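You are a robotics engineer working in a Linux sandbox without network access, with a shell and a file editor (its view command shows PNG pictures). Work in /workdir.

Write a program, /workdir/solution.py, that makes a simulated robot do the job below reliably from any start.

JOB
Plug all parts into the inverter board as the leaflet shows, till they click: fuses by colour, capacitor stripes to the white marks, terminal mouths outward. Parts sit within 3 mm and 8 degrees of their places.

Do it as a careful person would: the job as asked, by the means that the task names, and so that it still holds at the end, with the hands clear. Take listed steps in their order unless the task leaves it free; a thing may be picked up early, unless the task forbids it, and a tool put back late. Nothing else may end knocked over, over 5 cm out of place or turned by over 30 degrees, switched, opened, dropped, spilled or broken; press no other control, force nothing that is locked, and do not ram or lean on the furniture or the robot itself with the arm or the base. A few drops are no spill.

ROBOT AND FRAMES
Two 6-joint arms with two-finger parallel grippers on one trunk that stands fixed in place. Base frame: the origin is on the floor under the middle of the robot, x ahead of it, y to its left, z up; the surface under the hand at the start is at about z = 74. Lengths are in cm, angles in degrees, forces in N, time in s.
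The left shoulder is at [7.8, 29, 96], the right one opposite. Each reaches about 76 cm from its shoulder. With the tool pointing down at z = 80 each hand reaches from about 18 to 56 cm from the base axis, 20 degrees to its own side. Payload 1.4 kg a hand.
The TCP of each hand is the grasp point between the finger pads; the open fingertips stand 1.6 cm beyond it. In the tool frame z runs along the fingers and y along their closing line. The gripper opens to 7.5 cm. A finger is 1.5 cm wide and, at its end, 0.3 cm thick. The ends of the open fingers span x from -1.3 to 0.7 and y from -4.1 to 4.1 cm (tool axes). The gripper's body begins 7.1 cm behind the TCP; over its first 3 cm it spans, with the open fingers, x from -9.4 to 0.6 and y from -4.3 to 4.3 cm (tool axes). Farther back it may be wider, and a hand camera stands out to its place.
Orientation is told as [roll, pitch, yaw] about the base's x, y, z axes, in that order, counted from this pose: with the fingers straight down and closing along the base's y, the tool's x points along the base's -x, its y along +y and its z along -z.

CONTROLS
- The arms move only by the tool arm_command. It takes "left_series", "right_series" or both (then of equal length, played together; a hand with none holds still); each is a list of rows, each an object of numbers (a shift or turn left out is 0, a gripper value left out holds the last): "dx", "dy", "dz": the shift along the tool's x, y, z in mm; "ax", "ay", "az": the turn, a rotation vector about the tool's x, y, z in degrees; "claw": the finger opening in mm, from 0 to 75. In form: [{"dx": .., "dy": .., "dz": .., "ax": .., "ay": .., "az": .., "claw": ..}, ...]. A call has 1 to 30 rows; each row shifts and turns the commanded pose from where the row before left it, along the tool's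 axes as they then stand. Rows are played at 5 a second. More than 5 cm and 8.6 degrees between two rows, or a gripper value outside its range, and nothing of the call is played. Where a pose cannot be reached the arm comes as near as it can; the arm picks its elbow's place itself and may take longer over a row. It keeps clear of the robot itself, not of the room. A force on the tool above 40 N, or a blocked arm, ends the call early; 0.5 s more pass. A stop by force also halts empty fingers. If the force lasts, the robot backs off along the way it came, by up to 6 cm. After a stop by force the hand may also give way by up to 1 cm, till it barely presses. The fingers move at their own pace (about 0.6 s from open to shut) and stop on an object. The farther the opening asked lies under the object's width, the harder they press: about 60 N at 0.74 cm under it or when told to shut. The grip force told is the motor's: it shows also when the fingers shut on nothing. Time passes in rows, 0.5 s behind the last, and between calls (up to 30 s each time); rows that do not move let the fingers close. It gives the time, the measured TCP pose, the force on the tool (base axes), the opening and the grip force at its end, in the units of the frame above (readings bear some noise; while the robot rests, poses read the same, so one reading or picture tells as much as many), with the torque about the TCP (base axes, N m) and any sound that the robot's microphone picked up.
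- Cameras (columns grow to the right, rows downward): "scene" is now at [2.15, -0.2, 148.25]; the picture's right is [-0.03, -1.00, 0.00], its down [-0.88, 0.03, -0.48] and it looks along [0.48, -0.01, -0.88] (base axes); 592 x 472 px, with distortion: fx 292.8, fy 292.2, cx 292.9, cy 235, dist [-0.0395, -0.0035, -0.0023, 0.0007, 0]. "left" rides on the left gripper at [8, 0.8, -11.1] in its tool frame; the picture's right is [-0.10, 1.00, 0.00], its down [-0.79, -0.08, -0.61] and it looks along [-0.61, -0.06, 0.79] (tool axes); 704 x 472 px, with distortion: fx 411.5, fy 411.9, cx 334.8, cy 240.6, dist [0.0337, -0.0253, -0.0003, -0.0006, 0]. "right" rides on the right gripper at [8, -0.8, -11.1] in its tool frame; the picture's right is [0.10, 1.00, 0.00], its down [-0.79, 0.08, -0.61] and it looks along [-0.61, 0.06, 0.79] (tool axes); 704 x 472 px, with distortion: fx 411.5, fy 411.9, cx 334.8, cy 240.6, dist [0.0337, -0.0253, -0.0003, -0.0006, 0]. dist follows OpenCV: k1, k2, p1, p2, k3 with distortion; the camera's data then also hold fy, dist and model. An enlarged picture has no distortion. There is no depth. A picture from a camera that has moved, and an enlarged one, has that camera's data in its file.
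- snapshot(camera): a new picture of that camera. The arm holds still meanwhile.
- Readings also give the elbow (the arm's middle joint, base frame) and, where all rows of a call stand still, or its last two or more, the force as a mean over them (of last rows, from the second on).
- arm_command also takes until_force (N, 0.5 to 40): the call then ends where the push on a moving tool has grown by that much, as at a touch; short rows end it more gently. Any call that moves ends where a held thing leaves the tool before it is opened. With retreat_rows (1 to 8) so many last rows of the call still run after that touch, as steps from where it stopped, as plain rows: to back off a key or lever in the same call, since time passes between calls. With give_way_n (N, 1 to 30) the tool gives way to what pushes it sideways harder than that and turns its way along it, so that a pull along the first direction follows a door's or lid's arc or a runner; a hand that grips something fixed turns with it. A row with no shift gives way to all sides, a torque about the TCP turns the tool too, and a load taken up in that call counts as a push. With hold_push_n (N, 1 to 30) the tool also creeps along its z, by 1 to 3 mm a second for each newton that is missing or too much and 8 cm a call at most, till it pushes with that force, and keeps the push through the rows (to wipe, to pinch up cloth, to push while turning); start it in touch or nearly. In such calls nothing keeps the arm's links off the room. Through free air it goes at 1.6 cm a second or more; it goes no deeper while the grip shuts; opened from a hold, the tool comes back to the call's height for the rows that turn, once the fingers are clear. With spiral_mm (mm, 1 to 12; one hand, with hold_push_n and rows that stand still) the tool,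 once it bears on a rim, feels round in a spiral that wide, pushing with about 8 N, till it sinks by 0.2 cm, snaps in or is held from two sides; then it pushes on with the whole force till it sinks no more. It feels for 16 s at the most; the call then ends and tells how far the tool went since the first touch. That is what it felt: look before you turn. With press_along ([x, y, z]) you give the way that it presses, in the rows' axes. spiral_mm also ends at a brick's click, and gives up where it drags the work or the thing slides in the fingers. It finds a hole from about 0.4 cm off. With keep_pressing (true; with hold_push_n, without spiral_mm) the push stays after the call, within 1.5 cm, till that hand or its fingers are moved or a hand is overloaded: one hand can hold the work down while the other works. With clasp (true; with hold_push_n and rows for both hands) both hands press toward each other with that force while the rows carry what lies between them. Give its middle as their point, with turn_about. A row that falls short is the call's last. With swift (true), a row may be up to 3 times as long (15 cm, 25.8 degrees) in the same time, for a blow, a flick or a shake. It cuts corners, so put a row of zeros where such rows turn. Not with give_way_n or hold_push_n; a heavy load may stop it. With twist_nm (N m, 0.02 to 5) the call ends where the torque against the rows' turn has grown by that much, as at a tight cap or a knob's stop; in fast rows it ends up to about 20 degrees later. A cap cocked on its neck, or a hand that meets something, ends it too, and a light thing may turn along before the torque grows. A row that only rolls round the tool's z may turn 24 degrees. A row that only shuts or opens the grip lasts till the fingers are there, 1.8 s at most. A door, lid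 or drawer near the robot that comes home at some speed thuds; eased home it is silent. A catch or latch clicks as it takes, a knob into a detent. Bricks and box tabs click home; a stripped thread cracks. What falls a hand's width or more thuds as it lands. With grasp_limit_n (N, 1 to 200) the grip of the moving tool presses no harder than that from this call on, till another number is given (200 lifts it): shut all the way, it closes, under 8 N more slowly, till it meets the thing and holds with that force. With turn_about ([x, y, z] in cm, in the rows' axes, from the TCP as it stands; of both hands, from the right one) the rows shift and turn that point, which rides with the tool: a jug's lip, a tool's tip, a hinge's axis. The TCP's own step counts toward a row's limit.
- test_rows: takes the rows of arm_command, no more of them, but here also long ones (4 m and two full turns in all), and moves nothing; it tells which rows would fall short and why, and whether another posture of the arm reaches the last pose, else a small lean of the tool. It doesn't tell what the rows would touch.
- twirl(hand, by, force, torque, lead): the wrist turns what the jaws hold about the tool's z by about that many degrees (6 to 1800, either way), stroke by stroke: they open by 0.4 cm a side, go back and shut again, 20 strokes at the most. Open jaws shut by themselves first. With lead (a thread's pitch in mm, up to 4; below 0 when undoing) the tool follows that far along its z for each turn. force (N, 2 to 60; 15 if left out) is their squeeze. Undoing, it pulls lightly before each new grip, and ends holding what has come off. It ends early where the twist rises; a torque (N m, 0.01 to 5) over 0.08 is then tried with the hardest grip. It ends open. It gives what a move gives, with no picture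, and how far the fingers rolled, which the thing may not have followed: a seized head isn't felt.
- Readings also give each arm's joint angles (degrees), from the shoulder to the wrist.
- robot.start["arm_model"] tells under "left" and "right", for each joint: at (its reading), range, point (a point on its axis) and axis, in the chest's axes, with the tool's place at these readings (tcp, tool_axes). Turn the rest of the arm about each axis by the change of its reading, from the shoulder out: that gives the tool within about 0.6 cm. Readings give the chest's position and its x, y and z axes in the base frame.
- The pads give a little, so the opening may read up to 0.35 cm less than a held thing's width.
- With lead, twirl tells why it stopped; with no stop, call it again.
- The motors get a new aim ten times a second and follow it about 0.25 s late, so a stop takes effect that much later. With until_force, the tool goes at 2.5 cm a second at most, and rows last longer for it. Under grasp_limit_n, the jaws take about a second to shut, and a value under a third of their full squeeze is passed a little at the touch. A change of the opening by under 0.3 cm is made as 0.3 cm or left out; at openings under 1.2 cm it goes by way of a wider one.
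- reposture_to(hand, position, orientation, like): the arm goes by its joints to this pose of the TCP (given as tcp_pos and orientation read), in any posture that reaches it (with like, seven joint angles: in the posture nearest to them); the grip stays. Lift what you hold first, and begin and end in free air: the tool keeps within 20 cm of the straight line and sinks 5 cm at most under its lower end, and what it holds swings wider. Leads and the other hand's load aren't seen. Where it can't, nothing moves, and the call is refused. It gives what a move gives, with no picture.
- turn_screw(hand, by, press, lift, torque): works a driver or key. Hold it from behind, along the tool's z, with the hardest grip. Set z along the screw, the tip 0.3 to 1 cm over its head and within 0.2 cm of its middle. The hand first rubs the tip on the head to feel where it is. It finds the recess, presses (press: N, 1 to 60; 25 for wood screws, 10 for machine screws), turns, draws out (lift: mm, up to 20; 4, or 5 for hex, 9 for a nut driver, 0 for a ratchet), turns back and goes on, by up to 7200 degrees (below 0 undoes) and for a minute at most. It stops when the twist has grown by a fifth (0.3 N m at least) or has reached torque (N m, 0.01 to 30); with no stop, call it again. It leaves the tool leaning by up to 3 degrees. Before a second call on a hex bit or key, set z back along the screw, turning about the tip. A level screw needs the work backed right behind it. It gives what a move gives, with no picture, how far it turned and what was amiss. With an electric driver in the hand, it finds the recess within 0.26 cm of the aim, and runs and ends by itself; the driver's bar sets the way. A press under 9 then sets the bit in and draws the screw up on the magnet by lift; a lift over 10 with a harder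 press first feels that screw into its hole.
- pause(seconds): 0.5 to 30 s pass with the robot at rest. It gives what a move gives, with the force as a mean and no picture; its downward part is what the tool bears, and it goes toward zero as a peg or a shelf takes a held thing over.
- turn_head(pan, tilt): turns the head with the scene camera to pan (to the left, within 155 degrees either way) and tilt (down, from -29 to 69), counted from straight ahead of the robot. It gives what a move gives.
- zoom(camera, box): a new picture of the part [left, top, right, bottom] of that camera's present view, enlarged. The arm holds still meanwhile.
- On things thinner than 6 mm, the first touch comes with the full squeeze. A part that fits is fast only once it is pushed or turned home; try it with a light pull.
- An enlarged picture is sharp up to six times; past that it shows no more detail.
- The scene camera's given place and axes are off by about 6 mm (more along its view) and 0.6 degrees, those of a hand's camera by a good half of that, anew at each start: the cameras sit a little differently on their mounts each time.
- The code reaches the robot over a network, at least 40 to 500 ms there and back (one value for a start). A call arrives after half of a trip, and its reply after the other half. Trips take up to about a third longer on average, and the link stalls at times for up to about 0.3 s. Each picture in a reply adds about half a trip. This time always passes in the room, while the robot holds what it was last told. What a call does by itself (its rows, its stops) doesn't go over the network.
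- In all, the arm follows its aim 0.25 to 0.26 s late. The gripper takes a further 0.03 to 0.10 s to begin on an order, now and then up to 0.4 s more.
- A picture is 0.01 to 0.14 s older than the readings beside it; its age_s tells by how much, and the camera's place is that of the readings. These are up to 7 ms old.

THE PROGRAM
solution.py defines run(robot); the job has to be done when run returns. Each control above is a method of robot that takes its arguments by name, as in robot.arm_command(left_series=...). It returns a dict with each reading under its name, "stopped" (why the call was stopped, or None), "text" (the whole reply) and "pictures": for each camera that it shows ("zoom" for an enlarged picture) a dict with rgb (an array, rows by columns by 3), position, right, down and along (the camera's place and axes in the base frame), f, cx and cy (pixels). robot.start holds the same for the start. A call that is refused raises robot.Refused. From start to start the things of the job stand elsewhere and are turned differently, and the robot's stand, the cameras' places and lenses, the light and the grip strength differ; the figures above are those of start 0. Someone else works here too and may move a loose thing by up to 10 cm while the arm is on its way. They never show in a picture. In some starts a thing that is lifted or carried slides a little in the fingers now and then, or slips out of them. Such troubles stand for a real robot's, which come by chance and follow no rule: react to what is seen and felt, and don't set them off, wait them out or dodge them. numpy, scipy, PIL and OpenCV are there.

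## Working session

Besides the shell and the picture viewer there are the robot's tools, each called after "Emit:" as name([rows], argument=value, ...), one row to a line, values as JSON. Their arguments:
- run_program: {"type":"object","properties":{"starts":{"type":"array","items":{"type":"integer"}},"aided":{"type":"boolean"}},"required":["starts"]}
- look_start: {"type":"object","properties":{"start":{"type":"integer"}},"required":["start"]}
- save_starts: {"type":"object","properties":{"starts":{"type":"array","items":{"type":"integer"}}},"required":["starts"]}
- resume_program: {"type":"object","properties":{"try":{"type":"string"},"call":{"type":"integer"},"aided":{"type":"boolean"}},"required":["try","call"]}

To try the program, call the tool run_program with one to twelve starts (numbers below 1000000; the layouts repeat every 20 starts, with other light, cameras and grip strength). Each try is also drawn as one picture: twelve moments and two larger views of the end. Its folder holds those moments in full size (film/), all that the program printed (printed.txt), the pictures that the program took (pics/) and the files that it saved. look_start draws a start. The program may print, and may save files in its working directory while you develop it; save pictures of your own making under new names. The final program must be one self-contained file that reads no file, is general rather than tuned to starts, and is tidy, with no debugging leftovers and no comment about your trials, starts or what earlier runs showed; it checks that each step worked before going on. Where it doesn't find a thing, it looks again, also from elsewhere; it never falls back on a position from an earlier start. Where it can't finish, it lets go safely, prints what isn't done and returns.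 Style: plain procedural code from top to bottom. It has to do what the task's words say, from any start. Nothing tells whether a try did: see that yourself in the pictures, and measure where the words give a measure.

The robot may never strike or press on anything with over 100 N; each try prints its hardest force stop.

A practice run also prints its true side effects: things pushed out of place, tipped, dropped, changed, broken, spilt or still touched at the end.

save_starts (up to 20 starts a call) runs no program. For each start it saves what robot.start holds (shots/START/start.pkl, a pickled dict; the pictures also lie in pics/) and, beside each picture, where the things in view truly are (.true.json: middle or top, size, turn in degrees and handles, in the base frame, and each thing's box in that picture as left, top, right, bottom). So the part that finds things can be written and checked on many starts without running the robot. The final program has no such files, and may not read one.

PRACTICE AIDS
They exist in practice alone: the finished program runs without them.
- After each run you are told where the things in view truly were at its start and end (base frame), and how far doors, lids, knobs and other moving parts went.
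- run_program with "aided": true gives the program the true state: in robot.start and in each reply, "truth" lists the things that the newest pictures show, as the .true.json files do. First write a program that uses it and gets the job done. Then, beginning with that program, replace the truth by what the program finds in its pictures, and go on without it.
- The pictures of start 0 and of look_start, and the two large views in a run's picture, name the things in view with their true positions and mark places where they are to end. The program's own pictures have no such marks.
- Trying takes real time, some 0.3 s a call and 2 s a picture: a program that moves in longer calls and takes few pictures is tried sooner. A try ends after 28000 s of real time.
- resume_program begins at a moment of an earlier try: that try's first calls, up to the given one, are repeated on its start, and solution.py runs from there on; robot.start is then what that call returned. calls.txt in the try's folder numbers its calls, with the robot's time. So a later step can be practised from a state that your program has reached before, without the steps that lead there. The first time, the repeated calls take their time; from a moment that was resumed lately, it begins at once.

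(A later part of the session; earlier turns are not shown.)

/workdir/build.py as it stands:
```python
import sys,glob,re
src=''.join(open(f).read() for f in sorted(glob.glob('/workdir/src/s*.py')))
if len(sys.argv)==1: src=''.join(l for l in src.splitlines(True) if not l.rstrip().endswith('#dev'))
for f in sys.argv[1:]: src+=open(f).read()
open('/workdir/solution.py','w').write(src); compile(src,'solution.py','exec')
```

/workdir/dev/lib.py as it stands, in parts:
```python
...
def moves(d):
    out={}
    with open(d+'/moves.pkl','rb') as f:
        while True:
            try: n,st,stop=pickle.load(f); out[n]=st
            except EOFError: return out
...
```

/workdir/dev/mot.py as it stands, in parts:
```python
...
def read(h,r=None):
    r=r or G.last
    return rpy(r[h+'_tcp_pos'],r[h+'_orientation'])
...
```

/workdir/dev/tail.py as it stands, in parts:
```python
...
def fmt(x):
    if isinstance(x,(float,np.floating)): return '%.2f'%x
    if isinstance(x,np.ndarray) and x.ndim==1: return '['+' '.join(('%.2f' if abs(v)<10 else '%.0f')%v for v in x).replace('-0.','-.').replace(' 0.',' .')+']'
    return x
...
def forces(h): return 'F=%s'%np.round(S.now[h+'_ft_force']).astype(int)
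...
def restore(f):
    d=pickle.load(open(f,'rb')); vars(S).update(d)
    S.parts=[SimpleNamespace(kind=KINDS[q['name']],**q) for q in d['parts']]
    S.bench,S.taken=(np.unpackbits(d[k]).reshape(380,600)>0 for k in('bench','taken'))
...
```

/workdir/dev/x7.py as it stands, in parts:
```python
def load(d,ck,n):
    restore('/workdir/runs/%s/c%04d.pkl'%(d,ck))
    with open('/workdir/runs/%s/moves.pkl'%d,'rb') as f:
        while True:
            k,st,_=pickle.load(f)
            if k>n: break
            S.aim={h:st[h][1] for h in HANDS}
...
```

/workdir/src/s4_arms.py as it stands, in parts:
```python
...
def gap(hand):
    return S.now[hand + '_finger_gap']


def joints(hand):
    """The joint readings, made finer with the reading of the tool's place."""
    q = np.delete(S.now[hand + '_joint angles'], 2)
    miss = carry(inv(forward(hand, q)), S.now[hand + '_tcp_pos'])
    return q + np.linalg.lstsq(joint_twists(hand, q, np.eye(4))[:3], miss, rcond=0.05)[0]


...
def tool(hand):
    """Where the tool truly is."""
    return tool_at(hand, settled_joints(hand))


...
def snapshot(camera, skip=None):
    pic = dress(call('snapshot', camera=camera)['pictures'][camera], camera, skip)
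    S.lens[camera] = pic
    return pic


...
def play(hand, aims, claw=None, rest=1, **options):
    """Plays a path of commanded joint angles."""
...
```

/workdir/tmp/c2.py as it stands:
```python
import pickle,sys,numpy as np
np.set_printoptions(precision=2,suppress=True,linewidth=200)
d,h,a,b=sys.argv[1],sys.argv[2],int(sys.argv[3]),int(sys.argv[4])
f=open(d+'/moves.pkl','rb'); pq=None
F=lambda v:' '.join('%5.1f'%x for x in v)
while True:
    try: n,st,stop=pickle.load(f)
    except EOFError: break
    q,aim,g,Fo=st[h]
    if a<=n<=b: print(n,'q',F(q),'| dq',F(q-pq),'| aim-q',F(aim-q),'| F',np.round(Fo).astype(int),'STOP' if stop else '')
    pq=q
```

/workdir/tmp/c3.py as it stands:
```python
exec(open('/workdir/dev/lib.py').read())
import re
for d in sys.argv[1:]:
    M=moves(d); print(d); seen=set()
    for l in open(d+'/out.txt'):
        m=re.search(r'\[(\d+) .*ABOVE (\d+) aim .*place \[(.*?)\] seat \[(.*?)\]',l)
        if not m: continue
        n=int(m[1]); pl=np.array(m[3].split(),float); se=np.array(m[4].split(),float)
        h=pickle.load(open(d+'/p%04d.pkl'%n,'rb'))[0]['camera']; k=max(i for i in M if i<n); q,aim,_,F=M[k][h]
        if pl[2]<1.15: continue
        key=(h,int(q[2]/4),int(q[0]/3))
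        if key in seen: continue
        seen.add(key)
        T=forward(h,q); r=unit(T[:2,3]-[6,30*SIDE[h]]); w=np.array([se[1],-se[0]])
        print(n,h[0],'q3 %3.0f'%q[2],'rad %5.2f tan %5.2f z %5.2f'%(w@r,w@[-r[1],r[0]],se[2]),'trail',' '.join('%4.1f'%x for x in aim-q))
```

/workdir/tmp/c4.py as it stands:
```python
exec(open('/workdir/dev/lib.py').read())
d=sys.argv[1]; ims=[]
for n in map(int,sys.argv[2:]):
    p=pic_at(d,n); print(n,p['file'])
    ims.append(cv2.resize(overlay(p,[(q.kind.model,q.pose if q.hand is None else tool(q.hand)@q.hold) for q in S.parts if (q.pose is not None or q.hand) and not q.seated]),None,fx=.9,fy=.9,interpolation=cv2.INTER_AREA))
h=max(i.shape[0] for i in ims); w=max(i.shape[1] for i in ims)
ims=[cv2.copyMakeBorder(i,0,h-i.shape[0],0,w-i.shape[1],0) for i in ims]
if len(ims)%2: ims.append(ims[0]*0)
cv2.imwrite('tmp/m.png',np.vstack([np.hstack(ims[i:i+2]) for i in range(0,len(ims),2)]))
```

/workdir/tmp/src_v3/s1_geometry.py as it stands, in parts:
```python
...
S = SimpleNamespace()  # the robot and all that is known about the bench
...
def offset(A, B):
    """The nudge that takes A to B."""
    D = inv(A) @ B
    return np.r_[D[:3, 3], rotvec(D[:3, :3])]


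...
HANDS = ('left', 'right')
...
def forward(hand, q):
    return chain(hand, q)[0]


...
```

View /workdir/tmp/m.png

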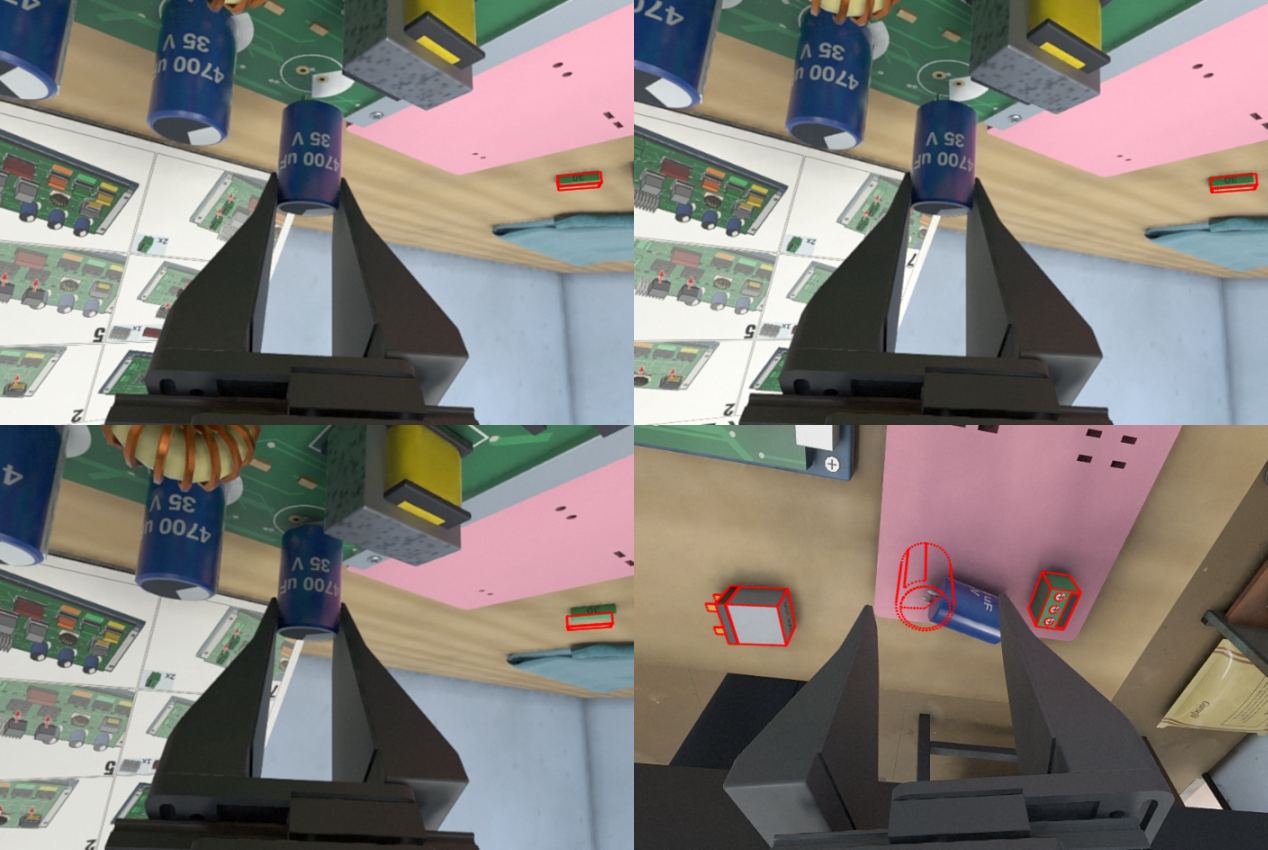

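```bash
cd /workdir && grep -h "moved" runs/02[238]_start*/out.txt | grep -v giver | awk '{gsub(/[\[\]]/," "); if (($NF>12||$NF<-12)) print}' | wc -l; for d in runs/02[238]_start*; do grep -B1 "moved" $d/out.txt | grep -v giver | awk -v d=$d '/held/{h=$0} /moved/{l=$0; gsub(/[\[\]]/," "); if (($NF>20||$NF<-20)) print d, substr(h,1,110), "|", $5, $NF}'; done; sed -n '/FETCH choke/,/=====/p' runs/028_start13/out.txt | grep -v "held\|  moved\|steered\|side views" | cut -c1-190 | head -70
```

```text
16
runs/022_start8 [278 521s]   held transformer gap 2.94 [0.89 .93] [0.89 .93] [0.89 .93] [0.77 .86] [0.75 .85] | 0.03 -111
runs/022_start8 [278 521s]   held transformer gap 2.94 [0.89 .93] [0.89 .93] [0.89 .93] [0.77 .86] [0.75 .85] | -.03 92
runs/022_start9 [147 358s]   held transformer gap 2.92 [0.85 .89] [0.85 .89] [0.85 .89] [0.80 .87] [0.74 .82] | -.02 -119
runs/022_start9 [147 358s]   held transformer gap 2.92 [0.85 .89] [0.85 .89] [0.85 .89] [0.80 .87] [0.74 .82] | -.00 121
runs/023_start1 [489 864s]   held transformer gap 2.94 [0.89 .94] [0.90 .95] [0.90 .95] [0.72 .85] [0.82 .93] | -.03 -150
runs/023_start1 [489 864s]   held transformer gap 2.94 [0.89 .94] [0.90 .95] [0.90 .95] [0.72 .85] [0.82 .93] | -.01 -38
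runs/023_start1 [489 864s]   held transformer gap 2.94 [0.89 .94] [0.90 .95] [0.90 .95] [0.72 .85] [0.82 .93] | -.03 -125
runs/023_start1 [489 864s]   held transformer gap 2.94 [0.89 .94] [0.90 .95] [0.90 .95] [0.72 .85] [0.82 .93] | -.00 121
runs/028_start1 [211 447s]   held capacitor gap 2.36 [0.87 .97] [0.87 .98] [0.87 .98] [0.60 .93] [0.70 .95] | -.02 -121
runs/028_start1 [236 540s]   held capacitor gap 2.38 [0.97 1.05] [1.00 1.08] [1.00 1.08] [0.77 .95] [0.79 .95] | -.01 -150
runs/028_start13 [417 812s]   held capacitor gap 2.33 [0.86 .95] [0.85 .98] [0.85 .98] [0.75 .94] [0.71 .90] | -.04 89
runs/028_start13 [467 945s]   held capacitor gap 2.31 [0.85 .94] [0.85 .94] [0.85 .94] [0.61 .90] [0.60 .80] | -.09 27
runs/028_start6 [395 744s]   held capacitor gap 2.35 [0.72 .89] [0.72 .89] [0.72 .89] [0.44 .74] [0.36 .77] | -.14 -116
runs/028_start6 [397 750s]   held capacitor gap 2.35 [0.64 .73] [0.64 .73] [0.64 .73] [0.43 .59] [0.38 .64] | 0.01 126
runs/028_start6 [399 756s]   held capacitor gap 2.35 [0.70 .83] [0.70 .84] [0.70 .84] [0.52 .75] [0.44 .73] | -.04 -27
runs/028_start6 [410 779s]   held capacitor gap 2.31 [0.94 1.06] [0.95 1.08] [0.60 .91] [0.95 1.08] [0.75 .98] | -.06 26
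[64 100s] FETCH choke left cost 10.66 at [20 2.30 75] lean 21.00 w 3.40
[65 100s]   text: every row is in reach
[67 147s]   examine choke 1.05 [0.02 -.09 .04 -3.47 .11 .16]
[69 152s]   half way [0.12 .03 .03 -.08 .29 -.18] F=[1 1 2] open 4.90
[70 153s]   close_in [0.01 .01 .07 -.02 -.26 .05] F=[1 0 2]
[71 155s]   gripped 3.28 of 3.40
[73 156s] OPTIONS choke left direct 12.05 handover 9.06 limit 12.05
[77 169s]   taker sees 0.52 [-.03 .02 .00 .22 .13 -.45] q [27 5.99 157 -37 54 -78] [61 15 151 -56 99 -46] rooms [0.07 .07 .07 .04]
[79 173s]   half way [-.10 -.02 -.10 .04 -.20 -.17] F=[-3 -3  3] open 5.90
[80 174s]   close_in [-.08 .15 -.09 -.34 -.32 -.05] F=[-4 -5  3]
[81 180s]   taken 4.07 of 3.40 F=[-4 -4  4] giver moved [0.21 -.13 -.19]
[81 180s]   NOT taken; giver moved [0.21 -.13 -.19]
[85 184s]   taker sees 0.52 [-.02 -.07 .08 .33 .06 -.49] q [27 5.82 157 -37 54 -78] [61 15 151 -57 99 -47] rooms [0.07 .07 .07 .04]
[86 186s]   half way [0.07 .10 .00 -.20 .04 -.01] F=[-4 -4  3] open 5.88
[87 188s]   close_in [-.05 .05 -.17 -.35 -.48 .12] F=[-4 -7  4]
[88 194s]   taken 4.08 of 3.40 F=[-4 -5  3] giver moved [0.18 -.01 -.10]
[88 194s]   NOT taken; giver moved [0.18 -.01 -.10]
[92 197s]   taker sees 0.47 [-.06 -.12 .10 .25 .01 -.55] q [27 5.77 157 -37 54 -79] [61 16 151 -58 99 -47] rooms [0.07 .07 .07 .04]
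[93 200s]   half way [0.07 -.05 .01 -.18 -.01 .05] F=[ 0 -5  3] open 5.88
[94 202s]   close_in [-.10 .28 -.19 -.29 -.40 -.08] F=[-4 -9  4]
[95 208s]   taken 4.00 of 3.40 F=[-4 -7  3] giver moved [0.18 -.11 -.10]
[95 208s]   NOT taken; giver moved [0.18 -.11 -.10]
[98 211s] TROUBLE the right hand missed the choke
[99 213s]   lay at [50 8.40 75] up [0.00 1.00 .00] lean 16.04
[105 234s] FETCH choke left cost 3.31 at [50 8.40 75] lean 0.00 w 3.40
[107 241s]   examine choke 1.03 [-.05 .02 .04 .51 -.46 -1.09]
[109 245s]   half way [-.08 .10 -.20 -.01 -.25 -.08] F=[0 0 1] open 5.88
[110 247s]   close_in [0.05 .06 -.01 -.19 .13 -.13] F=[ 1 -1  2]
[111 248s]   gripped 3.24 of 3.40
[113 250s] OPTIONS choke left direct 15.05 handover 2.87 limit 15.05
[117 263s]   taker sees 0.51 [0.04 -.04 -.00 .19 .01 .11] q [20 31 102 48 58 74] [53 9.32 151 -40 82 -95] rooms [0.48 .49 .50 .52]
[119 267s]   half way [-.02 -.01 .01 -.08 -.12 .01] F=[-1 -4  2] open 4.00
[120 268s]   close_in [-.09 -.06 .01 .01 -.12 -.02] F=[-1 -4  3]
[121 270s]   taken 1.40 of 1.50 F=[-3 -4  3] giver moved [-.02 .03 .00]
[125 277s] OPTIONS choke right direct 0.43 handover None limit 15.05
[128 283s]  ABOVE 0 aim [-.00 -.00] place [0.01 .01 1.48 -.10 .21 -.01] seat [-.09 -.00 -.03 .10 .04 .11] lean 9.34 watched False
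[131 288s]  LAND place [-.11 -.09 .74 -.44 .14 .02] pin 0.73 F=[1 2 6]
[133 290s]  PRESS 12 place [-.06 -.04 .34 -.46 .16 .03] F=[ 0  1 14] False
[135 292s]  PRESS 24 place [-.05 -.04 .34 -.45 .18 -.03] F=[ 1  0 26] False
[137 295s]  PRESS 31 place [-.03 -.01 .35 -.39 .20 -.03] F=[ 1  0 30] False
[139 299s] OPTIONS choke right direct 0.44 handover None limit 15.05
[144 311s]  ABOVE 0 aim [-.00 -.00] place [-.07 .07 1.60 -.06 .63 -.06] seat [-.10 .02 -.03 .13 .04 .07] lean 9.66 watched True
[150 320s]  LAND place [0.04 .03 .67 -.70 .36 -.21] pin 0.73 F=[-3 -1  6]
[153 322s]  PRESS 12 place [-.06 -.03 .35 -.41 .15 .01] F=[ 2  3 16] False
[156 325s]  PRESS 24 place [-.21 -.05 .32 -.41 5.45 -.09] F=[-2 -3 26] False
[159 328s]  PRESS 31 place [-.24 .00 .32 -.29 5.48 -.06] F=[ 0 -1 30] False
[164 334s]  ABOVE 1 aim [0.10 -.00] place [0.21 -.20 1.17 -.36 -1.52 -.04] seat [-.01 .09 .00 .13 -.01 -.05] lean 4.06 watched True
[167 340s]  LAND place [-.00 .07 .92 -.06 -.97 -.19] pin 0.73 F=[-2 -2  8]
[170 342s]  PRESS 12 place [-.04 .05 1.05 .12 -1.25 .01] F=[ 0 -1 16] False
[175 347s]  ABOVE 2 aim [0.15 -.06] place [0.10 .15 1.65 .10 -.04 -.28] seat [0.00 .09 -.03 .05 .02 -.15] lean 5.94 watched True
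[183 360s]  LAND place [-.06 -.05 .94 -.63 .12 -.07] pin 0.73 F=[-4 -6  6]
[186 362s]  PRESS 12 place [-.02 .01 1.03 -.49 -.08 -.18] F=[-3 -2 15] False
[191 367s]  ABOVE 3 aim [0.18 -.08] place [0.12 -.01 1.48 .14 -.26 -.23] seat [-.13 .00 -.01 .05 .12 .14] lean 6.59 watched True
[197 377s]  LAND place [-.12 -.04 .62 -.26 .05 -.28] pin 0.73 F=[-4 -6  7]
[200 378s]  PRESS 12 place [-.11 -.03 .42 -.24 -.96 -.09] F=[ 2  1 16] False
[203 381s]  PRESS 24 place [-.12 -.03 .41 -.20 -1.02 -.20] F=[ 0 -1 26] False
[206 385s]  PRESS 31 place [-.32 .04 .19 -.10 -.58 -.17] F=[ 2  2 31] False
[211 391s]  ABOVE 4 aim [0.28 -.11] place [0.18 -.24 1.44 -.26 .50 .27] seat [0.02 .13 -.02 .12 .02 -.18] lean 7.78 watched True
[217 401s]  LAND place [0.20 -.14 .67 -.09 -.07 .33] pin 0.73 F=[-4 -5  6]
[220 402s]  PRESS 12 place [0.31 -.02 .81 .15 -.17 .18] F=[-1 -1 16] False
[225 408s]  ABOVE 5 aim [0.18 -.12] place [0.20 .04 1.62 .35 -.04 .10] seat [-.11 -.01 -.04 .01 .09 -.13] lean 7.52 watched True
[227 413s]  LAND place [0.11 -.17 .70 -.50 .05 .24] pin 0.73 F=[-2 -5  8]
[230 415s]  PRESS 12 place [0.08 -.14 .81 -.36 .00 .23] F=[ 0 -2 16] False
[235 420s]  ABOVE 6 aim [0.16 -.04] place [-.01 -.09 1.40 -.17 .31 -.17] seat [-.07 .03 -.03 .10 .01 .08] lean 7.84 watched True
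[237 425s]  LAND place [0.15 -.06 .71 -.45 -.18 -.29] pin 0.73 F=[-4 -6  6]
[240 427s]  PRESS 12 place [0.08 -.07 .81 -.27 -.26 -.11] F=[ 0  0 16] False
[245 433s]  ABOVE 7 aim [0.15 .03] place [0.02 .01 1.49 -.14 -.10 .24] seat [-.08 .03 -.01 .03 .12 -.07] lean 7.58 watched True
[247 437s]  LAND place [0.11 .02 .70 -.59 -.82 .30] pin 0.73 F=[-4 -6  7]
[250 439s]  PRESS 12 place [0.08 .01 .83 -.52 -1.11 .27] F=[-2 -2 17] False
[255 444s]  ABOVE 8 aim [0.01 -.08] place [-.17 -.06 1.43 -.14 .51 -.06] seat [-.13 -.00 -.01 .12 .08 .03] lean 8.30 watched True
```

```bash
cd /workdir && export OMP_NUM_THREADS=1 && grep -n "choke" -A12 src/s2_models.py | head -70; python3 tmp/c2.py runs/028_start13 right 126 140; cat > tmp/t1.py <<'E'
exec(open('/workdir/dev/lib.py').read())
d,name=sys.argv[1],sys.argv[2]
for f in sorted(glob.glob(d+'/p[0-9]*.pkl')):
    n=int(os.path.basename(f)[1:-4])
    if int(sys.argv[3])<=n<=int(sys.argv[4]):
        t=pickle.load(open(f,'rb'))
        for q in t[4] or []:
            if name in q['name']: print(n,t[0]['camera'],{k:v for k,v in q.items() if k not in('name','box')})
E
python3 tmp/t1.py runs/028_start13 choke 125 160 | cut -c1-300; rm -f tmp/m.png; python3 tmp/c4.py runs/028_start13 128 137 158 159
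```

```text
127:def choke_shape():
128-    tube = np.radians([-90, -54, -18, 18, 54, 90])
129-    ring = rod(zip(1.05 + 0.55 * np.cos(tube), 0.66 * np.sin(tube)), 18)[:, [0, 2, 1]] + [0, 0, 1.95]
130-    return [(box(3.4, 1.53, (0, 0.39)), 'white', 1), (ring, 'copper', 0.35)] + pins(pairs(1.1, 0), 0.73)
131-
132-
133-def kind(shape, colour, size, pin, flat=1, ways=2, faces=None):
134-    """A kind of part. Its frame lies in the middle of the face that sits on the board, z up, x as on the board.
135-
136-    size: the body; pin: length of the pins; flat: the axis that points up when it lies; ways: 2 if a half turn about z
137-    leaves it alike; faces: the boxes within which fingers that close along x or along y find a hold.
138-    """
139-    whole = (size[0], size[1], (0, size[2]))
--
145:    'choke': kind(choke_shape(), 'copper', (3.4, 1.56, 3.5), 0.73, faces=((3.4, 1.5, (0, 2.3)), (2.6, 1.5, (0, 3.3)))),
146-    'transformer': kind(transformer_shape(), 'yellow', (3.6, 3.0, 2.95), 0.8,
147-                        faces=((3.6, 1.6, (0, 2.95)), (2.4, 3.0, (0.3, 2.5)))),
148-    'capacitor': kind(capacitor_shape(), 'blue', (2.5, 2.5, 4.0), 0.7, flat=0, ways=1,
149-                      faces=((2.5, 1.0, (0, 4)), (1.0, 2.5, (0, 4)))),
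150-    'driver': kind(driver_shape(), 'red', (4.4, 1.16, 2.8), 0.73, ways=1),
151-    'heat sink': kind(heat_sink_shape(), 'grey', (4.6, 2.4, 3.4), 0.8),
152-    'relay': kind(relay_shape(), 'grey', (2.78, 2.05, 3.3), 0.8),
153-    'yellow fuse': kind(fuse_shape('yellow'), 'yellow', (2.9, 0.86, 2.17), 1.1),
154-    'green fuse': kind(fuse_shape('green'), 'green', (2.9, 0.86, 2.17), 1.1),
155-    'orange fuse': kind(fuse_shape('orange'), 'orange', (2.9, 0.86, 2.17), 1.1),
156-    'terminal': kind(terminal_shape(), 'green', (1.58, 2.38, 1.87), 0.83, flat=0, ways=1),
157-}
--
161:    [('choke', (-3.6, -0.2, 0)), ('transformer', (-9.5, -0.2, 0))],
162-    [('capacitor', (x, 5.2, 0)) for x in (-0.4, -5.2, -10)],
163-    [('heat sink', (6.5, 5.4, 0)), ('driver', (5, -5, 0.9))],
164-    [('relay', (x, 0, 1)) for x in (2, 7)],
165-    [('orange fuse', (-1.4, -4.8, 1.3)), ('green fuse', (-5.8, -4.8, 1.3)), ('yellow fuse', (-10.2, -4.8, 1.3))],
166-    [('terminal', (11.8, y, 0.9)) for y in (0.2, -4.8)],
167-]
168-SOCKETS = {'driver': (4.8, 1.2), 'relay': (3.2, 2.4), 'fuse': (3.4, 1.3), 'terminal': (2.0, 2.6)}
169-TABLE_Z, FOAM_Z, BOARD_Z = 74., 75.4, 76.2
170-
171-
172-def board_shape():
173-    """The board's outline, its sockets and the print round each place."""
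--
176:    frames = {'choke': (3.55, 1.76, 1.1, 0), 'transformer': (3.75, 3.15, 1.1, 0.8), 'heat sink': (4.76, 2.57, 1.6, 0)}
177-    for name, (x, y, z) in itertools.chain(*STEPS):
178-        name = name.replace('heat sink', 'heat_sink').split()[-1].replace('_', ' ')
179-        marks = [box(*SOCKETS[name], (0, z))] if name in SOCKETS else []
180-        if name in frames:
181-            w, t, *pitch = frames[name]
182-            marks += [box(w + 0.13, t + 0.13, print_at(0)), box(w - 0.13, t - 0.13, print_at(0.008))]
183-            marks += [disc(r, h) + [a, b, 0] for a, b in pairs(*pitch) for r, h in ((0.29, 0.016), (0.11, 0.024))]
184-        elif name == 'capacitor':
185-            marks += [sector(1.82, 0, 55), disc(0.29, 0) + [0.5, 0, 0]]
186-            marks += [disc(0.11, 0.008) + [a, 0, 0] for a in (-0.5, 0.5)]
187-        elif name == 'fuse':
188-            marks += [box(3.26, 1.26, print_at(0)) - [0, 1.6, 0]]
126 q  50.1  47.5  71.0  52.4  85.4 -38.9 | dq  -4.6  28.5 -73.0  96.0   2.0  55.6 | aim-q  -0.5   1.4  -1.1   0.3   0.5   0.6 | F [-6 -7  0] 
127 q  49.8  48.9  72.7  49.2  85.4 -38.9 | dq  -0.3   1.4   1.7  -3.3  -0.0  -0.0 | aim-q  -0.5   1.4   0.6  -0.6   0.7   0.7 | F [0 0 3] 
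129 q  49.9  48.9  72.6  48.5  85.4 -38.9 | dq   0.1  -0.0  -0.0  -0.6  -0.0   0.0 | aim-q  -0.2  -0.0  -0.1  -0.9  -0.1  -0.1 | F [-2 -1  0] 
130 q  49.9  48.9  72.6  48.5  85.5 -38.9 | dq  -0.0  -0.0  -0.0   0.0   0.1   0.0 | aim-q  -0.1  -0.1  -0.2  -0.2   0.7  -0.1 | F [-2 -1  0] 
131 q  49.9  49.9  72.7  48.5  85.1 -38.8 | dq   0.0   1.0   0.0  -0.1  -0.4   0.1 | aim-q  -0.1   3.3   0.5  -0.1   0.1  -0.2 | F [1 2 6] 
132 q  49.9  50.5  73.2  47.4  84.8 -38.8 | dq  -0.0   0.6   0.5  -1.1  -0.3   0.0 | aim-q  -0.1   4.7   2.5  -0.6  -0.2  -0.0 | F [ 0  1 14] 
134 q  50.0  50.7  73.6  47.3  84.7 -38.8 | dq   0.1   0.2   0.4  -0.1  -0.1  -0.0 | aim-q  -0.2   8.3   4.1  -0.6  -0.6  -0.0 | F [ 1  0 26] 
136 q  49.9  51.4  73.7  47.3  84.5 -38.8 | dq  -0.0   0.7   0.1  -0.0  -0.2  -0.0 | aim-q  -0.2   9.8   5.2  -0.6  -0.6  -0.0 | F [ 1  0 30] 
138 q  50.0  50.3  73.1  47.5  84.8 -38.8 | dq   0.1  -1.1  -0.6   0.3   0.3   0.0 | aim-q  -0.1   1.1   0.6  -0.3  -0.3  -0.0 | F [-2 -2  4] 
139 q  49.7  48.3  70.8  51.8  85.2 -38.9 | dq  -0.4  -2.0  -2.3   4.3   0.4  -0.1 | aim-q  -0.2  -1.7  -0.7   0.4   0.8   0.1 | F [-1 -1  0] 
140 q  50.0  48.3  70.8  51.8  85.2 -38.8 | dq   0.4   0.1   0.0  -0.0  -0.0   0.1 | aim-q  -0.0  -0.8   0.5  -0.1   0.2   0.0 | F [3 3 0] 
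125 right {'centre': [35.2, 6.2, 85.5], 'size': [3.4, 1.6, 4.2], 'yaw': -38.0, 'tilt': 61, 'foot_top_z': [83.6, 87.5]}
128 right {'centre': [37.3, 4.1, 79.0], 'size': [3.4, 1.6, 4.2], 'yaw': -90.0, 'tilt': 6, 'foot_top_z': [76.7, 81.2]}
133 right {'centre': [37.3, 4.2, 77.8], 'size': [3.4, 1.6, 4.2], 'yaw': -90.0, 'tilt': 5, 'foot_top_z': [75.5, 80.0]}
135 right {'centre': [37.3, 4.2, 77.7], 'size': [3.4, 1.6, 4.2], 'yaw': -90.0, 'tilt': 5, 'foot_top_z': [75.5, 80.0]}
137 right {'centre': [37.3, 4.2, 77.7], 'size': [3.4, 1.6, 4.2], 'yaw': -90.0, 'tilt': 5, 'foot_top_z': [75.5, 80.0]}
143 right {'centre': [37.4, 4.3, 79.0], 'size': [3.4, 1.6, 4.2], 'yaw': -90.0, 'tilt': 5, 'foot_top_z': [76.8, 81.3]}
144 left {'centre': [37.4, 4.3, 79.0], 'size': [3.4, 1.6, 4.2], 'yaw': -90.0, 'tilt': 5, 'foot_top_z': [76.8, 81.2]}
152 right {'centre': [37.3, 4.3, 77.7], 'size': [3.4, 1.6, 4.2], 'yaw': -90.0, 'tilt': 5, 'foot_top_z': [75.5, 80.0]}
153 left {'centre': [37.3, 4.3, 77.7], 'size': [3.4, 1.6, 4.2], 'yaw': -90.0, 'tilt': 5, 'foot_top_z': [75.5, 80.0]}
155 right {'centre': [37.3, 4.3, 77.7], 'size': [3.4, 1.6, 4.2], 'yaw': -90.0, 'tilt': 5, 'foot_top_z': [75.5, 80.0]}
156 left {'centre': [37.3, 4.3, 77.7], 'size': [3.4, 1.6, 4.2], 'yaw': -90.0, 'tilt': 5, 'foot_top_z': [75.5, 80.0]}
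158 right {'centre': [37.3, 4.3, 77.7], 'size': [3.4, 1.6, 4.2], 'yaw': -90.0, 'tilt': 5, 'foot_top_z': [75.5, 80.0]}
159 left {'centre': [37.3, 4.3, 77.7], 'size': [3.4, 1.6, 4.2], 'yaw': -90.0, 'tilt': 5, 'foot_top_z': [75.5, 80.0]}
128 runs/028_start13/pics/155_right.png
137 runs/028_start13/pics/164_right.png
158 runs/028_start13/pics/187_right.png
159 runs/028_start13/pics/188_zoom.png
```

View /workdir/tmp/m.png

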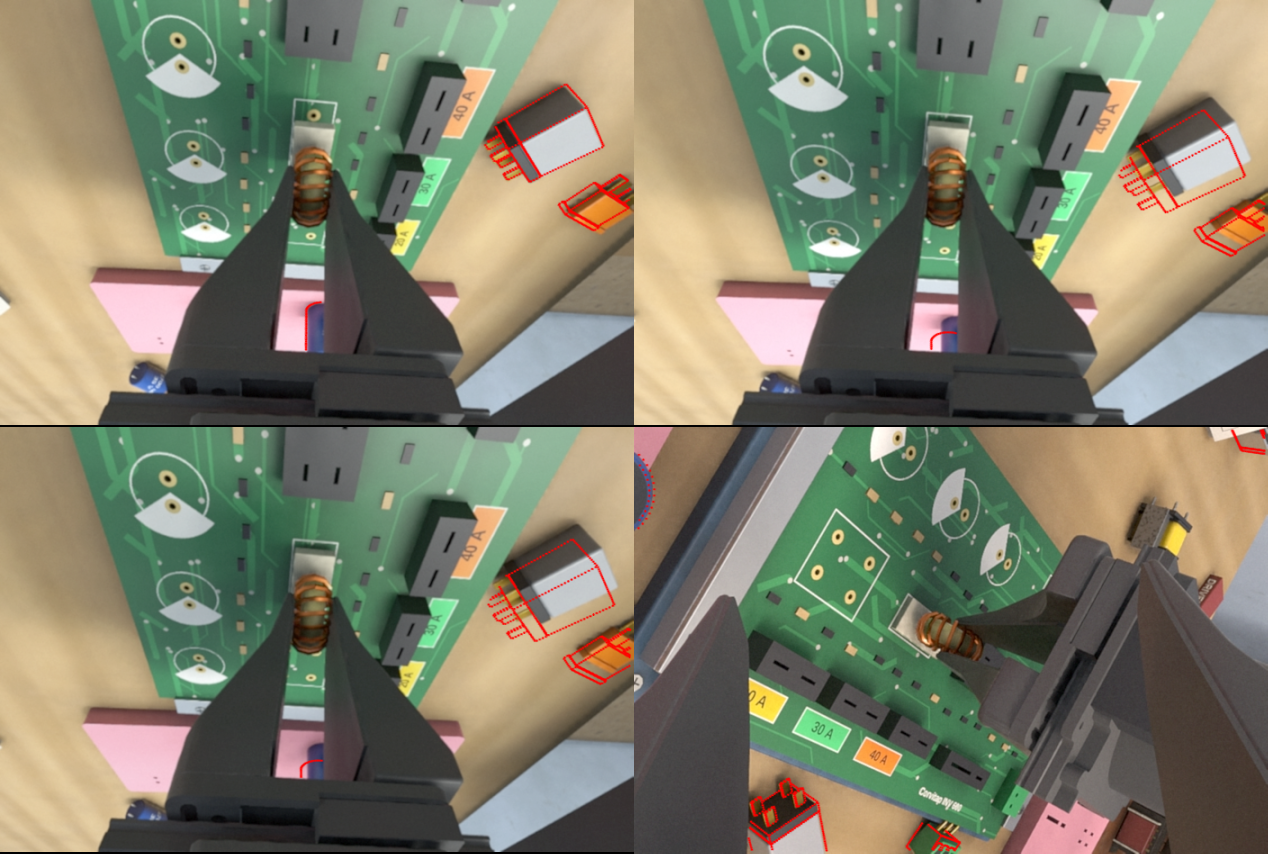

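```bash
cd /workdir && cat dev/x5.py; echo ------; cat dev/tail.py | head -80; echo -----; cat dev/f1.py; ls runs/028_start13/c*.pkl | tr '\n' ' ' | sed 's#runs/028_start13/##g'
```

```text
def load(d,ck,n):
    restore('/workdir/runs/%s/c%04d.pkl'%(d,ck))
    with open('/workdir/runs/%s/moves.pkl'%d,'rb') as f:
        while True:
            k,st,_=pickle.load(f)
            if k>n: break
            S.aim={h:st[h][1] for h in HANDS}
def tr(name):
    return [np.array(t['centre']+[t['yaw'],t['tilt']]) for t in getattr(S,'truth',[]) if name in t['name']]
def rep(tag,hand,r=None):
    q=joints(hand); o=offset(forward(hand,q),forward(hand,S.aim[hand]))
    say(tag,'lead',S.aim[hand]-q,'cm',norm(o[:3]),forces(hand),S.now[hand+'_wrist_torque'],'q',q,S.clicked)
def run(robot):
    S.robot,S.now=robot,robot.start; load('023_start1',84,92)
    part=held_by('right'); hand='right'; target=S.board@pose(STEPS[0][0][1]); S.seat=target
    say(part.name,STEPS[0][0][0]); rep('start',hand); snapshot(hand); say(*tr('choke'))
    q0=joints(hand)
    for force in (12,16,20,22,23,24,25,26,27,28,29,30,32):
        push=thrust(hand,(tool(hand)@part.hold)[:3,3],force)
        if force==12: base=leading(hand,[solve(hand,pose([0,0,-.4])@tool(hand))])[-1]
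        start=S.aim[hand]; end=base+push
        try: play(hand,[start+(end-start)*s for s in (.33,.66,1)],rest=2)
        except Trouble as t:
            rep('blocked %d'%force,hand); say(end-q0); break
        rep('P%d'%force,hand); snapshot(hand); say(*tr('choke'))
        if S.clicked: break
    for k in range(4):
        if S.clicked: break
        r=call('arm_command',right_series=[{'dx':0.}]*20,hold_push_n=30,press_along=(tool(hand)[:3,:3].T@[0,0,-1]).tolist())
        rep('hold',hand); snapshot(hand); say(*tr('choke'))
------


# ======== dev only
import pickle, time, builtins, traceback, os
np.set_printoptions(precision=2,suppress=True,linewidth=250)
LOG=[]; _call=call
def fmt(x):
    if isinstance(x,(float,np.floating)): return '%.2f'%x
    if isinstance(x,np.ndarray) and x.ndim==1: return '['+' '.join(('%.2f' if abs(v)<10 else '%.0f')%v for v in x).replace('-0.','-.').replace(' 0.',' .')+']'
    return x
def say(*a):
    with open('out.txt','a') as f: builtins.print('[%d %.0fs]'%(len(LOG),S.now['clock']),*map(fmt,a),file=f)
def forces(h): return 'F=%s'%np.round(S.now[h+'_ft_force']).astype(int)
def yaw_of(T): return round(np.degrees(np.arctan2(*T[1::-1,0 if abs(T[2,0])<.7 else 2])))
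def call(name,**k):
    r=_call(name,**k); LOG.append(name)
    if r.get('truth'): S.truth=r['truth']
    s=[l for l in r['text'].split('\n') if not l.startswith(('left_','right_','clock','chest','head pan','stops so far')) and l.strip() and 'joints allow' not in l]
    if name in('snapshot','zoom'): s=[l for l in s if 'heard' in l]
    if s: say('  text:',' | '.join(s)[:400])
    if name in('arm_command','reposture_to'):
        with open('moves.pkl','ab') as f: pickle.dump((len(LOG),{h:(joints(h),S.aim[h],gap(h),S.now[h+'_ft_force']) for h in HANDS},r['stopped']),f)
    return r
_dress=dress
def dress(pic,camera,skip):
    p=_dress(pic,camera,skip)
    d={k:v for k,v in p.items() if k not in('rgb','like','bare','log','hiders') and type(k)==str}
    pickle.dump((d,{h:(tool(h),gap(h)) for h in HANDS},[(q.name,q.pose,q.hand,q.hold,q.seated) for q in S.parts],getattr(S,'board',None),getattr(S,'truth',None),dict(S.balance),list(S.fixtures)),open('p%04d.pkl'%len(LOG),'wb'))
    return p
def checkpoint():
    d={k:v for k,v in vars(S).items() if k not in('robot','now','lens','parts')}
    d['parts']=[{k:v for k,v in vars(q).items() if k!='kind'} for q in S.parts]
    d['lens']={c:{k:(v[:,:,:0] if k=='rgb' else v) for k,v in p.items() if k not in('like','bare','log') and type(k)==str} for c,p in S.lens.items()}
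    d['bench'],d['taken']=np.packbits(S.bench),np.packbits(S.taken); d['clock']=S.now['clock']
    pickle.dump(d,open('c%04d.pkl'%len(LOG),'wb'))
def restore(f):
    d=pickle.load(open(f,'rb')); vars(S).update(d)
    S.parts=[SimpleNamespace(kind=KINDS[q['name']],**q) for q in d['parts']]
    S.bench,S.taken=(np.unpackbits(d[k]).reshape(380,600)>0 for k in('bench','taken'))
def overlay(pic,items,k=1,gamma=0.8):
    im=cv2.resize((255*(pic['rgb'][:,:,::-1]/255.)**gamma).astype(np.uint8),None,fx=k,fy=k,interpolation=cv2.INTER_CUBIC)
    for model,T in items:
        E=seen_edges(model,pic,T)
        for u,v in (pixel(pic,carry(T,E[:,:3]))+.5)*k-.5: cv2.circle(im,(int(u*16),int(v*16)),10,(0,0,255),-1,cv2.LINE_AA,4)
    return im
def crop(pic,items,point,k=2,size=400):
    im=overlay(pic,items,k); u,v=np.clip(pixel(pic,point)*k-size/2,0,np.array(im.shape[1::-1])-size).astype(int)
    return im[v:v+size,u:u+size]
def show(tag,pic,items,point): cv2.imwrite('o%04d_%s.jpg'%(len(LOG),tag.replace(' ','_')),crop(pic,items,point))
TN={'smoothing capacitor':'capacitor','changeover relay':'relay','blade fuse':'yellow fuse','driver module':'driver','terminal plug':'terminal','heat sink':'heat sink','drive transformer':'transformer','ring choke':'choke'}
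def truth_pose(q):
    k=KINDS[TN[q['name']]]; R=rot([0,0,q['yaw']])
    if q['tilt']>40: R=R@(rot([0,-q['tilt'],0]) if k.flat==0 else rot([q['tilt'],0,0]))
    return pose(q['centre'],R)@pose([0,0,-(k.size[2]-k.pin)/2])
-----
class Enough(Exception): pass
_run=run
def run(robot):
    t0=time.time(); _fill=fill; _recover=recover; _check=checkpoint; fails=[]; st={}
    def counted():
        _recover(); st['n']+=1
    def check():
        _check()
        if st['n']>=5 or S.now['clock']>st['t']+520: raise Enough
    def limited(name,target):
        if len(fails)>2 or S.now['clock']>3200 or any(t is target for t in fails): return
        st.update(n=0,t=S.now['clock'])
        with suppress(Enough): _fill(name,target)
        say('=====',name,filled(target),'took %.0f'%(S.now['clock']-st['t']),'real %.0f'%(time.time()-t0))
        if not filled(target): fails.append(target)
    globals().update(fill=limited,recover=counted,checkpoint=check)
    try: _run(robot)
    except Exception: say(traceback.format_exc())
c0064.pkl c0073.pkl c0099.pkl c0105.pkl c0113.pkl c0125.pkl c0139.pkl c0285.pkl c0290.pkl c0293.pkl c0303.pkl c0312.pkl c0314.pkl c0316.pkl c0318.pkl c0320.pkl c0322.pkl c0324.pkl c0326.pkl c0333.pkl c0344.pkl c0359.pkl c0366.pkl c0377.pkl c0384.pkl c0395.pkl c0398.pkl c0405.pkl c0417.pkl c0421.pkl c0423.pkl c0430.pkl c0455.pkl c0460.pkl c0467.pkl c0479.pkl c0494.pkl c0496.pkl c0503.pkl c0514.pkl c0529.pkl c0538.pkl c0551.pkl c0565.pkl c0573.pkl c0584.pkl c0596.pkl c0605.pkl c0617.pkl c0627.pkl c0672.pkl c0681.pkl c0685.pkl c0694.pkl c0706.pkl c0721.pkl c0729.pkl c0739.pkl c0754.pkl c0762.pkl c0776.pkl c0784.pkl c0788.pkl c0796.pkl c0809.pkl c0819.pkl c0834.pkl c0843.pkl c0855.pkl c0872.pkl 
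```

```bash
cd /workdir && cat > dev/x8.py <<'E'
def load(d,ck,n):
    restore('/workdir/runs/%s/c%04d.pkl'%(d,ck))
    with open('/workdir/runs/%s/moves.pkl'%d,'rb') as f:
        while True:
            k,st,_=pickle.load(f)
            if k>n: break
            S.aim={h:st[h][1] for h in HANDS}
def tr(name):
    return [np.array(t['centre']+[t['yaw'],t['tilt']]) for t in getattr(S,'truth',[]) if name in t['name']]
def rep(tag,hand,r=None):
    q=joints(hand); o=offset(forward(hand,q),forward(hand,S.aim[hand]))
    snapshot(hand)
    print(tag,fmt(S.aim[hand]-q),forces(hand),'grip',S.now[hand+'_grasp_force'],gap(hand),'z %.2f'%tool(hand)[2,3],S.clicked,*map(fmt,tr('choke')))
def run(robot):
    S.robot,S.now=robot,robot.start; load('028_start13',125,135); S.clicked=False
    hand='right'; rep('start',hand)
    for limit in (40,30,22,16,12,8):
        play(hand,[],claw=0,rest=4,grasp_limit_n=limit); rep('limit %d'%limit,hand)
        if S.clicked: break
E
python3 build.py dev/tail.py dev/x8.py
```

```text
(no output)
```

Emit:
resume_program(try="028_start13", call=135, aided=true)

```text
start 13: the program ran to its end; ended at 296 s after 5 calls; force stops 0; side effects: inv choke is still touched; picture: runs/029_start13/film.png
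truly, at the start (base frame, cm): smoothing capacitor middle [51.8, 38.9, 75.2], turned -61.0 degrees; smoothing capacitor middle [34.4, 21.2, 77.0], turned -88.0 degrees; smoothing capacitor middle [41.6, 21.5, 77.0], turned -88.0 degrees; heat sink middle [67.1, -21.0, 75.2], turned -173.0 degrees; drive transformer middle [53.0, -14.1, 75.5], turned -77.0 degrees; ring choke middle [19.4, 2.6, 74.8], turned 60.0 degrees; changeover relay middle [54.2, -0.4, 75.0], turned -169.0 degrees; changeover relay middle [26.1, 4.0, 75.0], turned -41.0 degrees; blade fuse middle [27.0, 27.8, 75.9], turned -88.0 degrees; blade fuse middle [41.4, 28.3, 75.9], turned -88.0 degrees; blade fuse middle [18.8, 8.4, 74.4], turned 156.0 degrees; driver module middle [54.5, -30.0, 74.6], turned 162.0 degrees; terminal plug middle [44.1, -17.7, 74.8], turned 60.0 degrees; terminal plug middle [28.0, -8.8, 75.2], turned 180.0 degrees; parts holder middle [37.9, 24.8, 74.7], turned -88.0 degrees; parts holder middle [35.9, -25.5, 74.7], turned -90.0 degrees
truly, at the end (base frame, cm): smoothing capacitor middle [51.8, 38.9, 75.2], turned -61.0 degrees; smoothing capacitor middle [34.4, 21.2, 77.0], turned -88.0 degrees; smoothing capacitor middle [41.6, 21.5, 77.0], turned -88.0 degrees; heat sink middle [67.1, -21.0, 75.2], turned -173.0 degrees; drive transformer middle [53.0, -14.1, 75.5], turned -77.0 degrees; ring choke middle [37.3, 4.1, 77.6], turned -90.0 degrees; changeover relay middle [54.2, -0.4, 75.0], turned -169.0 degrees; changeover relay middle [26.1, 4.0, 75.0], turned -41.0 degrees; blade fuse middle [27.0, 27.8, 75.9], turned -88.0 degrees; blade fuse middle [41.4, 28.3, 75.9], turned -88.0 degrees; blade fuse middle [18.8, 8.4, 74.4], turned 156.0 degrees; driver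 module middle [54.5, -30.0, 74.6], turned 162.0 degrees; terminal plug middle [44.1, -17.7, 74.8], turned 60.0 degrees; terminal plug middle [28.0, -8.8, 75.2], turned 180.0 degrees; parts holder middle [37.9, 24.8, 74.7], turned -88.0 degrees; multimeter middle [23.5, 56.5, 75.1], turned -90.0 degrees
start [-.24 8.30 4.08 -.64 -.55 -.04] F=[ 0  0 25] grip 60.2 1.4 z 79.03 False [37 4.20 78 -90 5.00]
limit 40 [-.17 8.31 4.01 -.62 -.44 -.04] F=[ 0  0 25] grip 36.8 1.42 z 79.01 False [37 4.20 78 -90 5.00]
limit 30 [-.11 8.20 3.81 -.51 -.53 -.05] F=[ 0 -1 24] grip 30.7 1.43 z 78.86 True [37 4.10 78 -90 .00]
```

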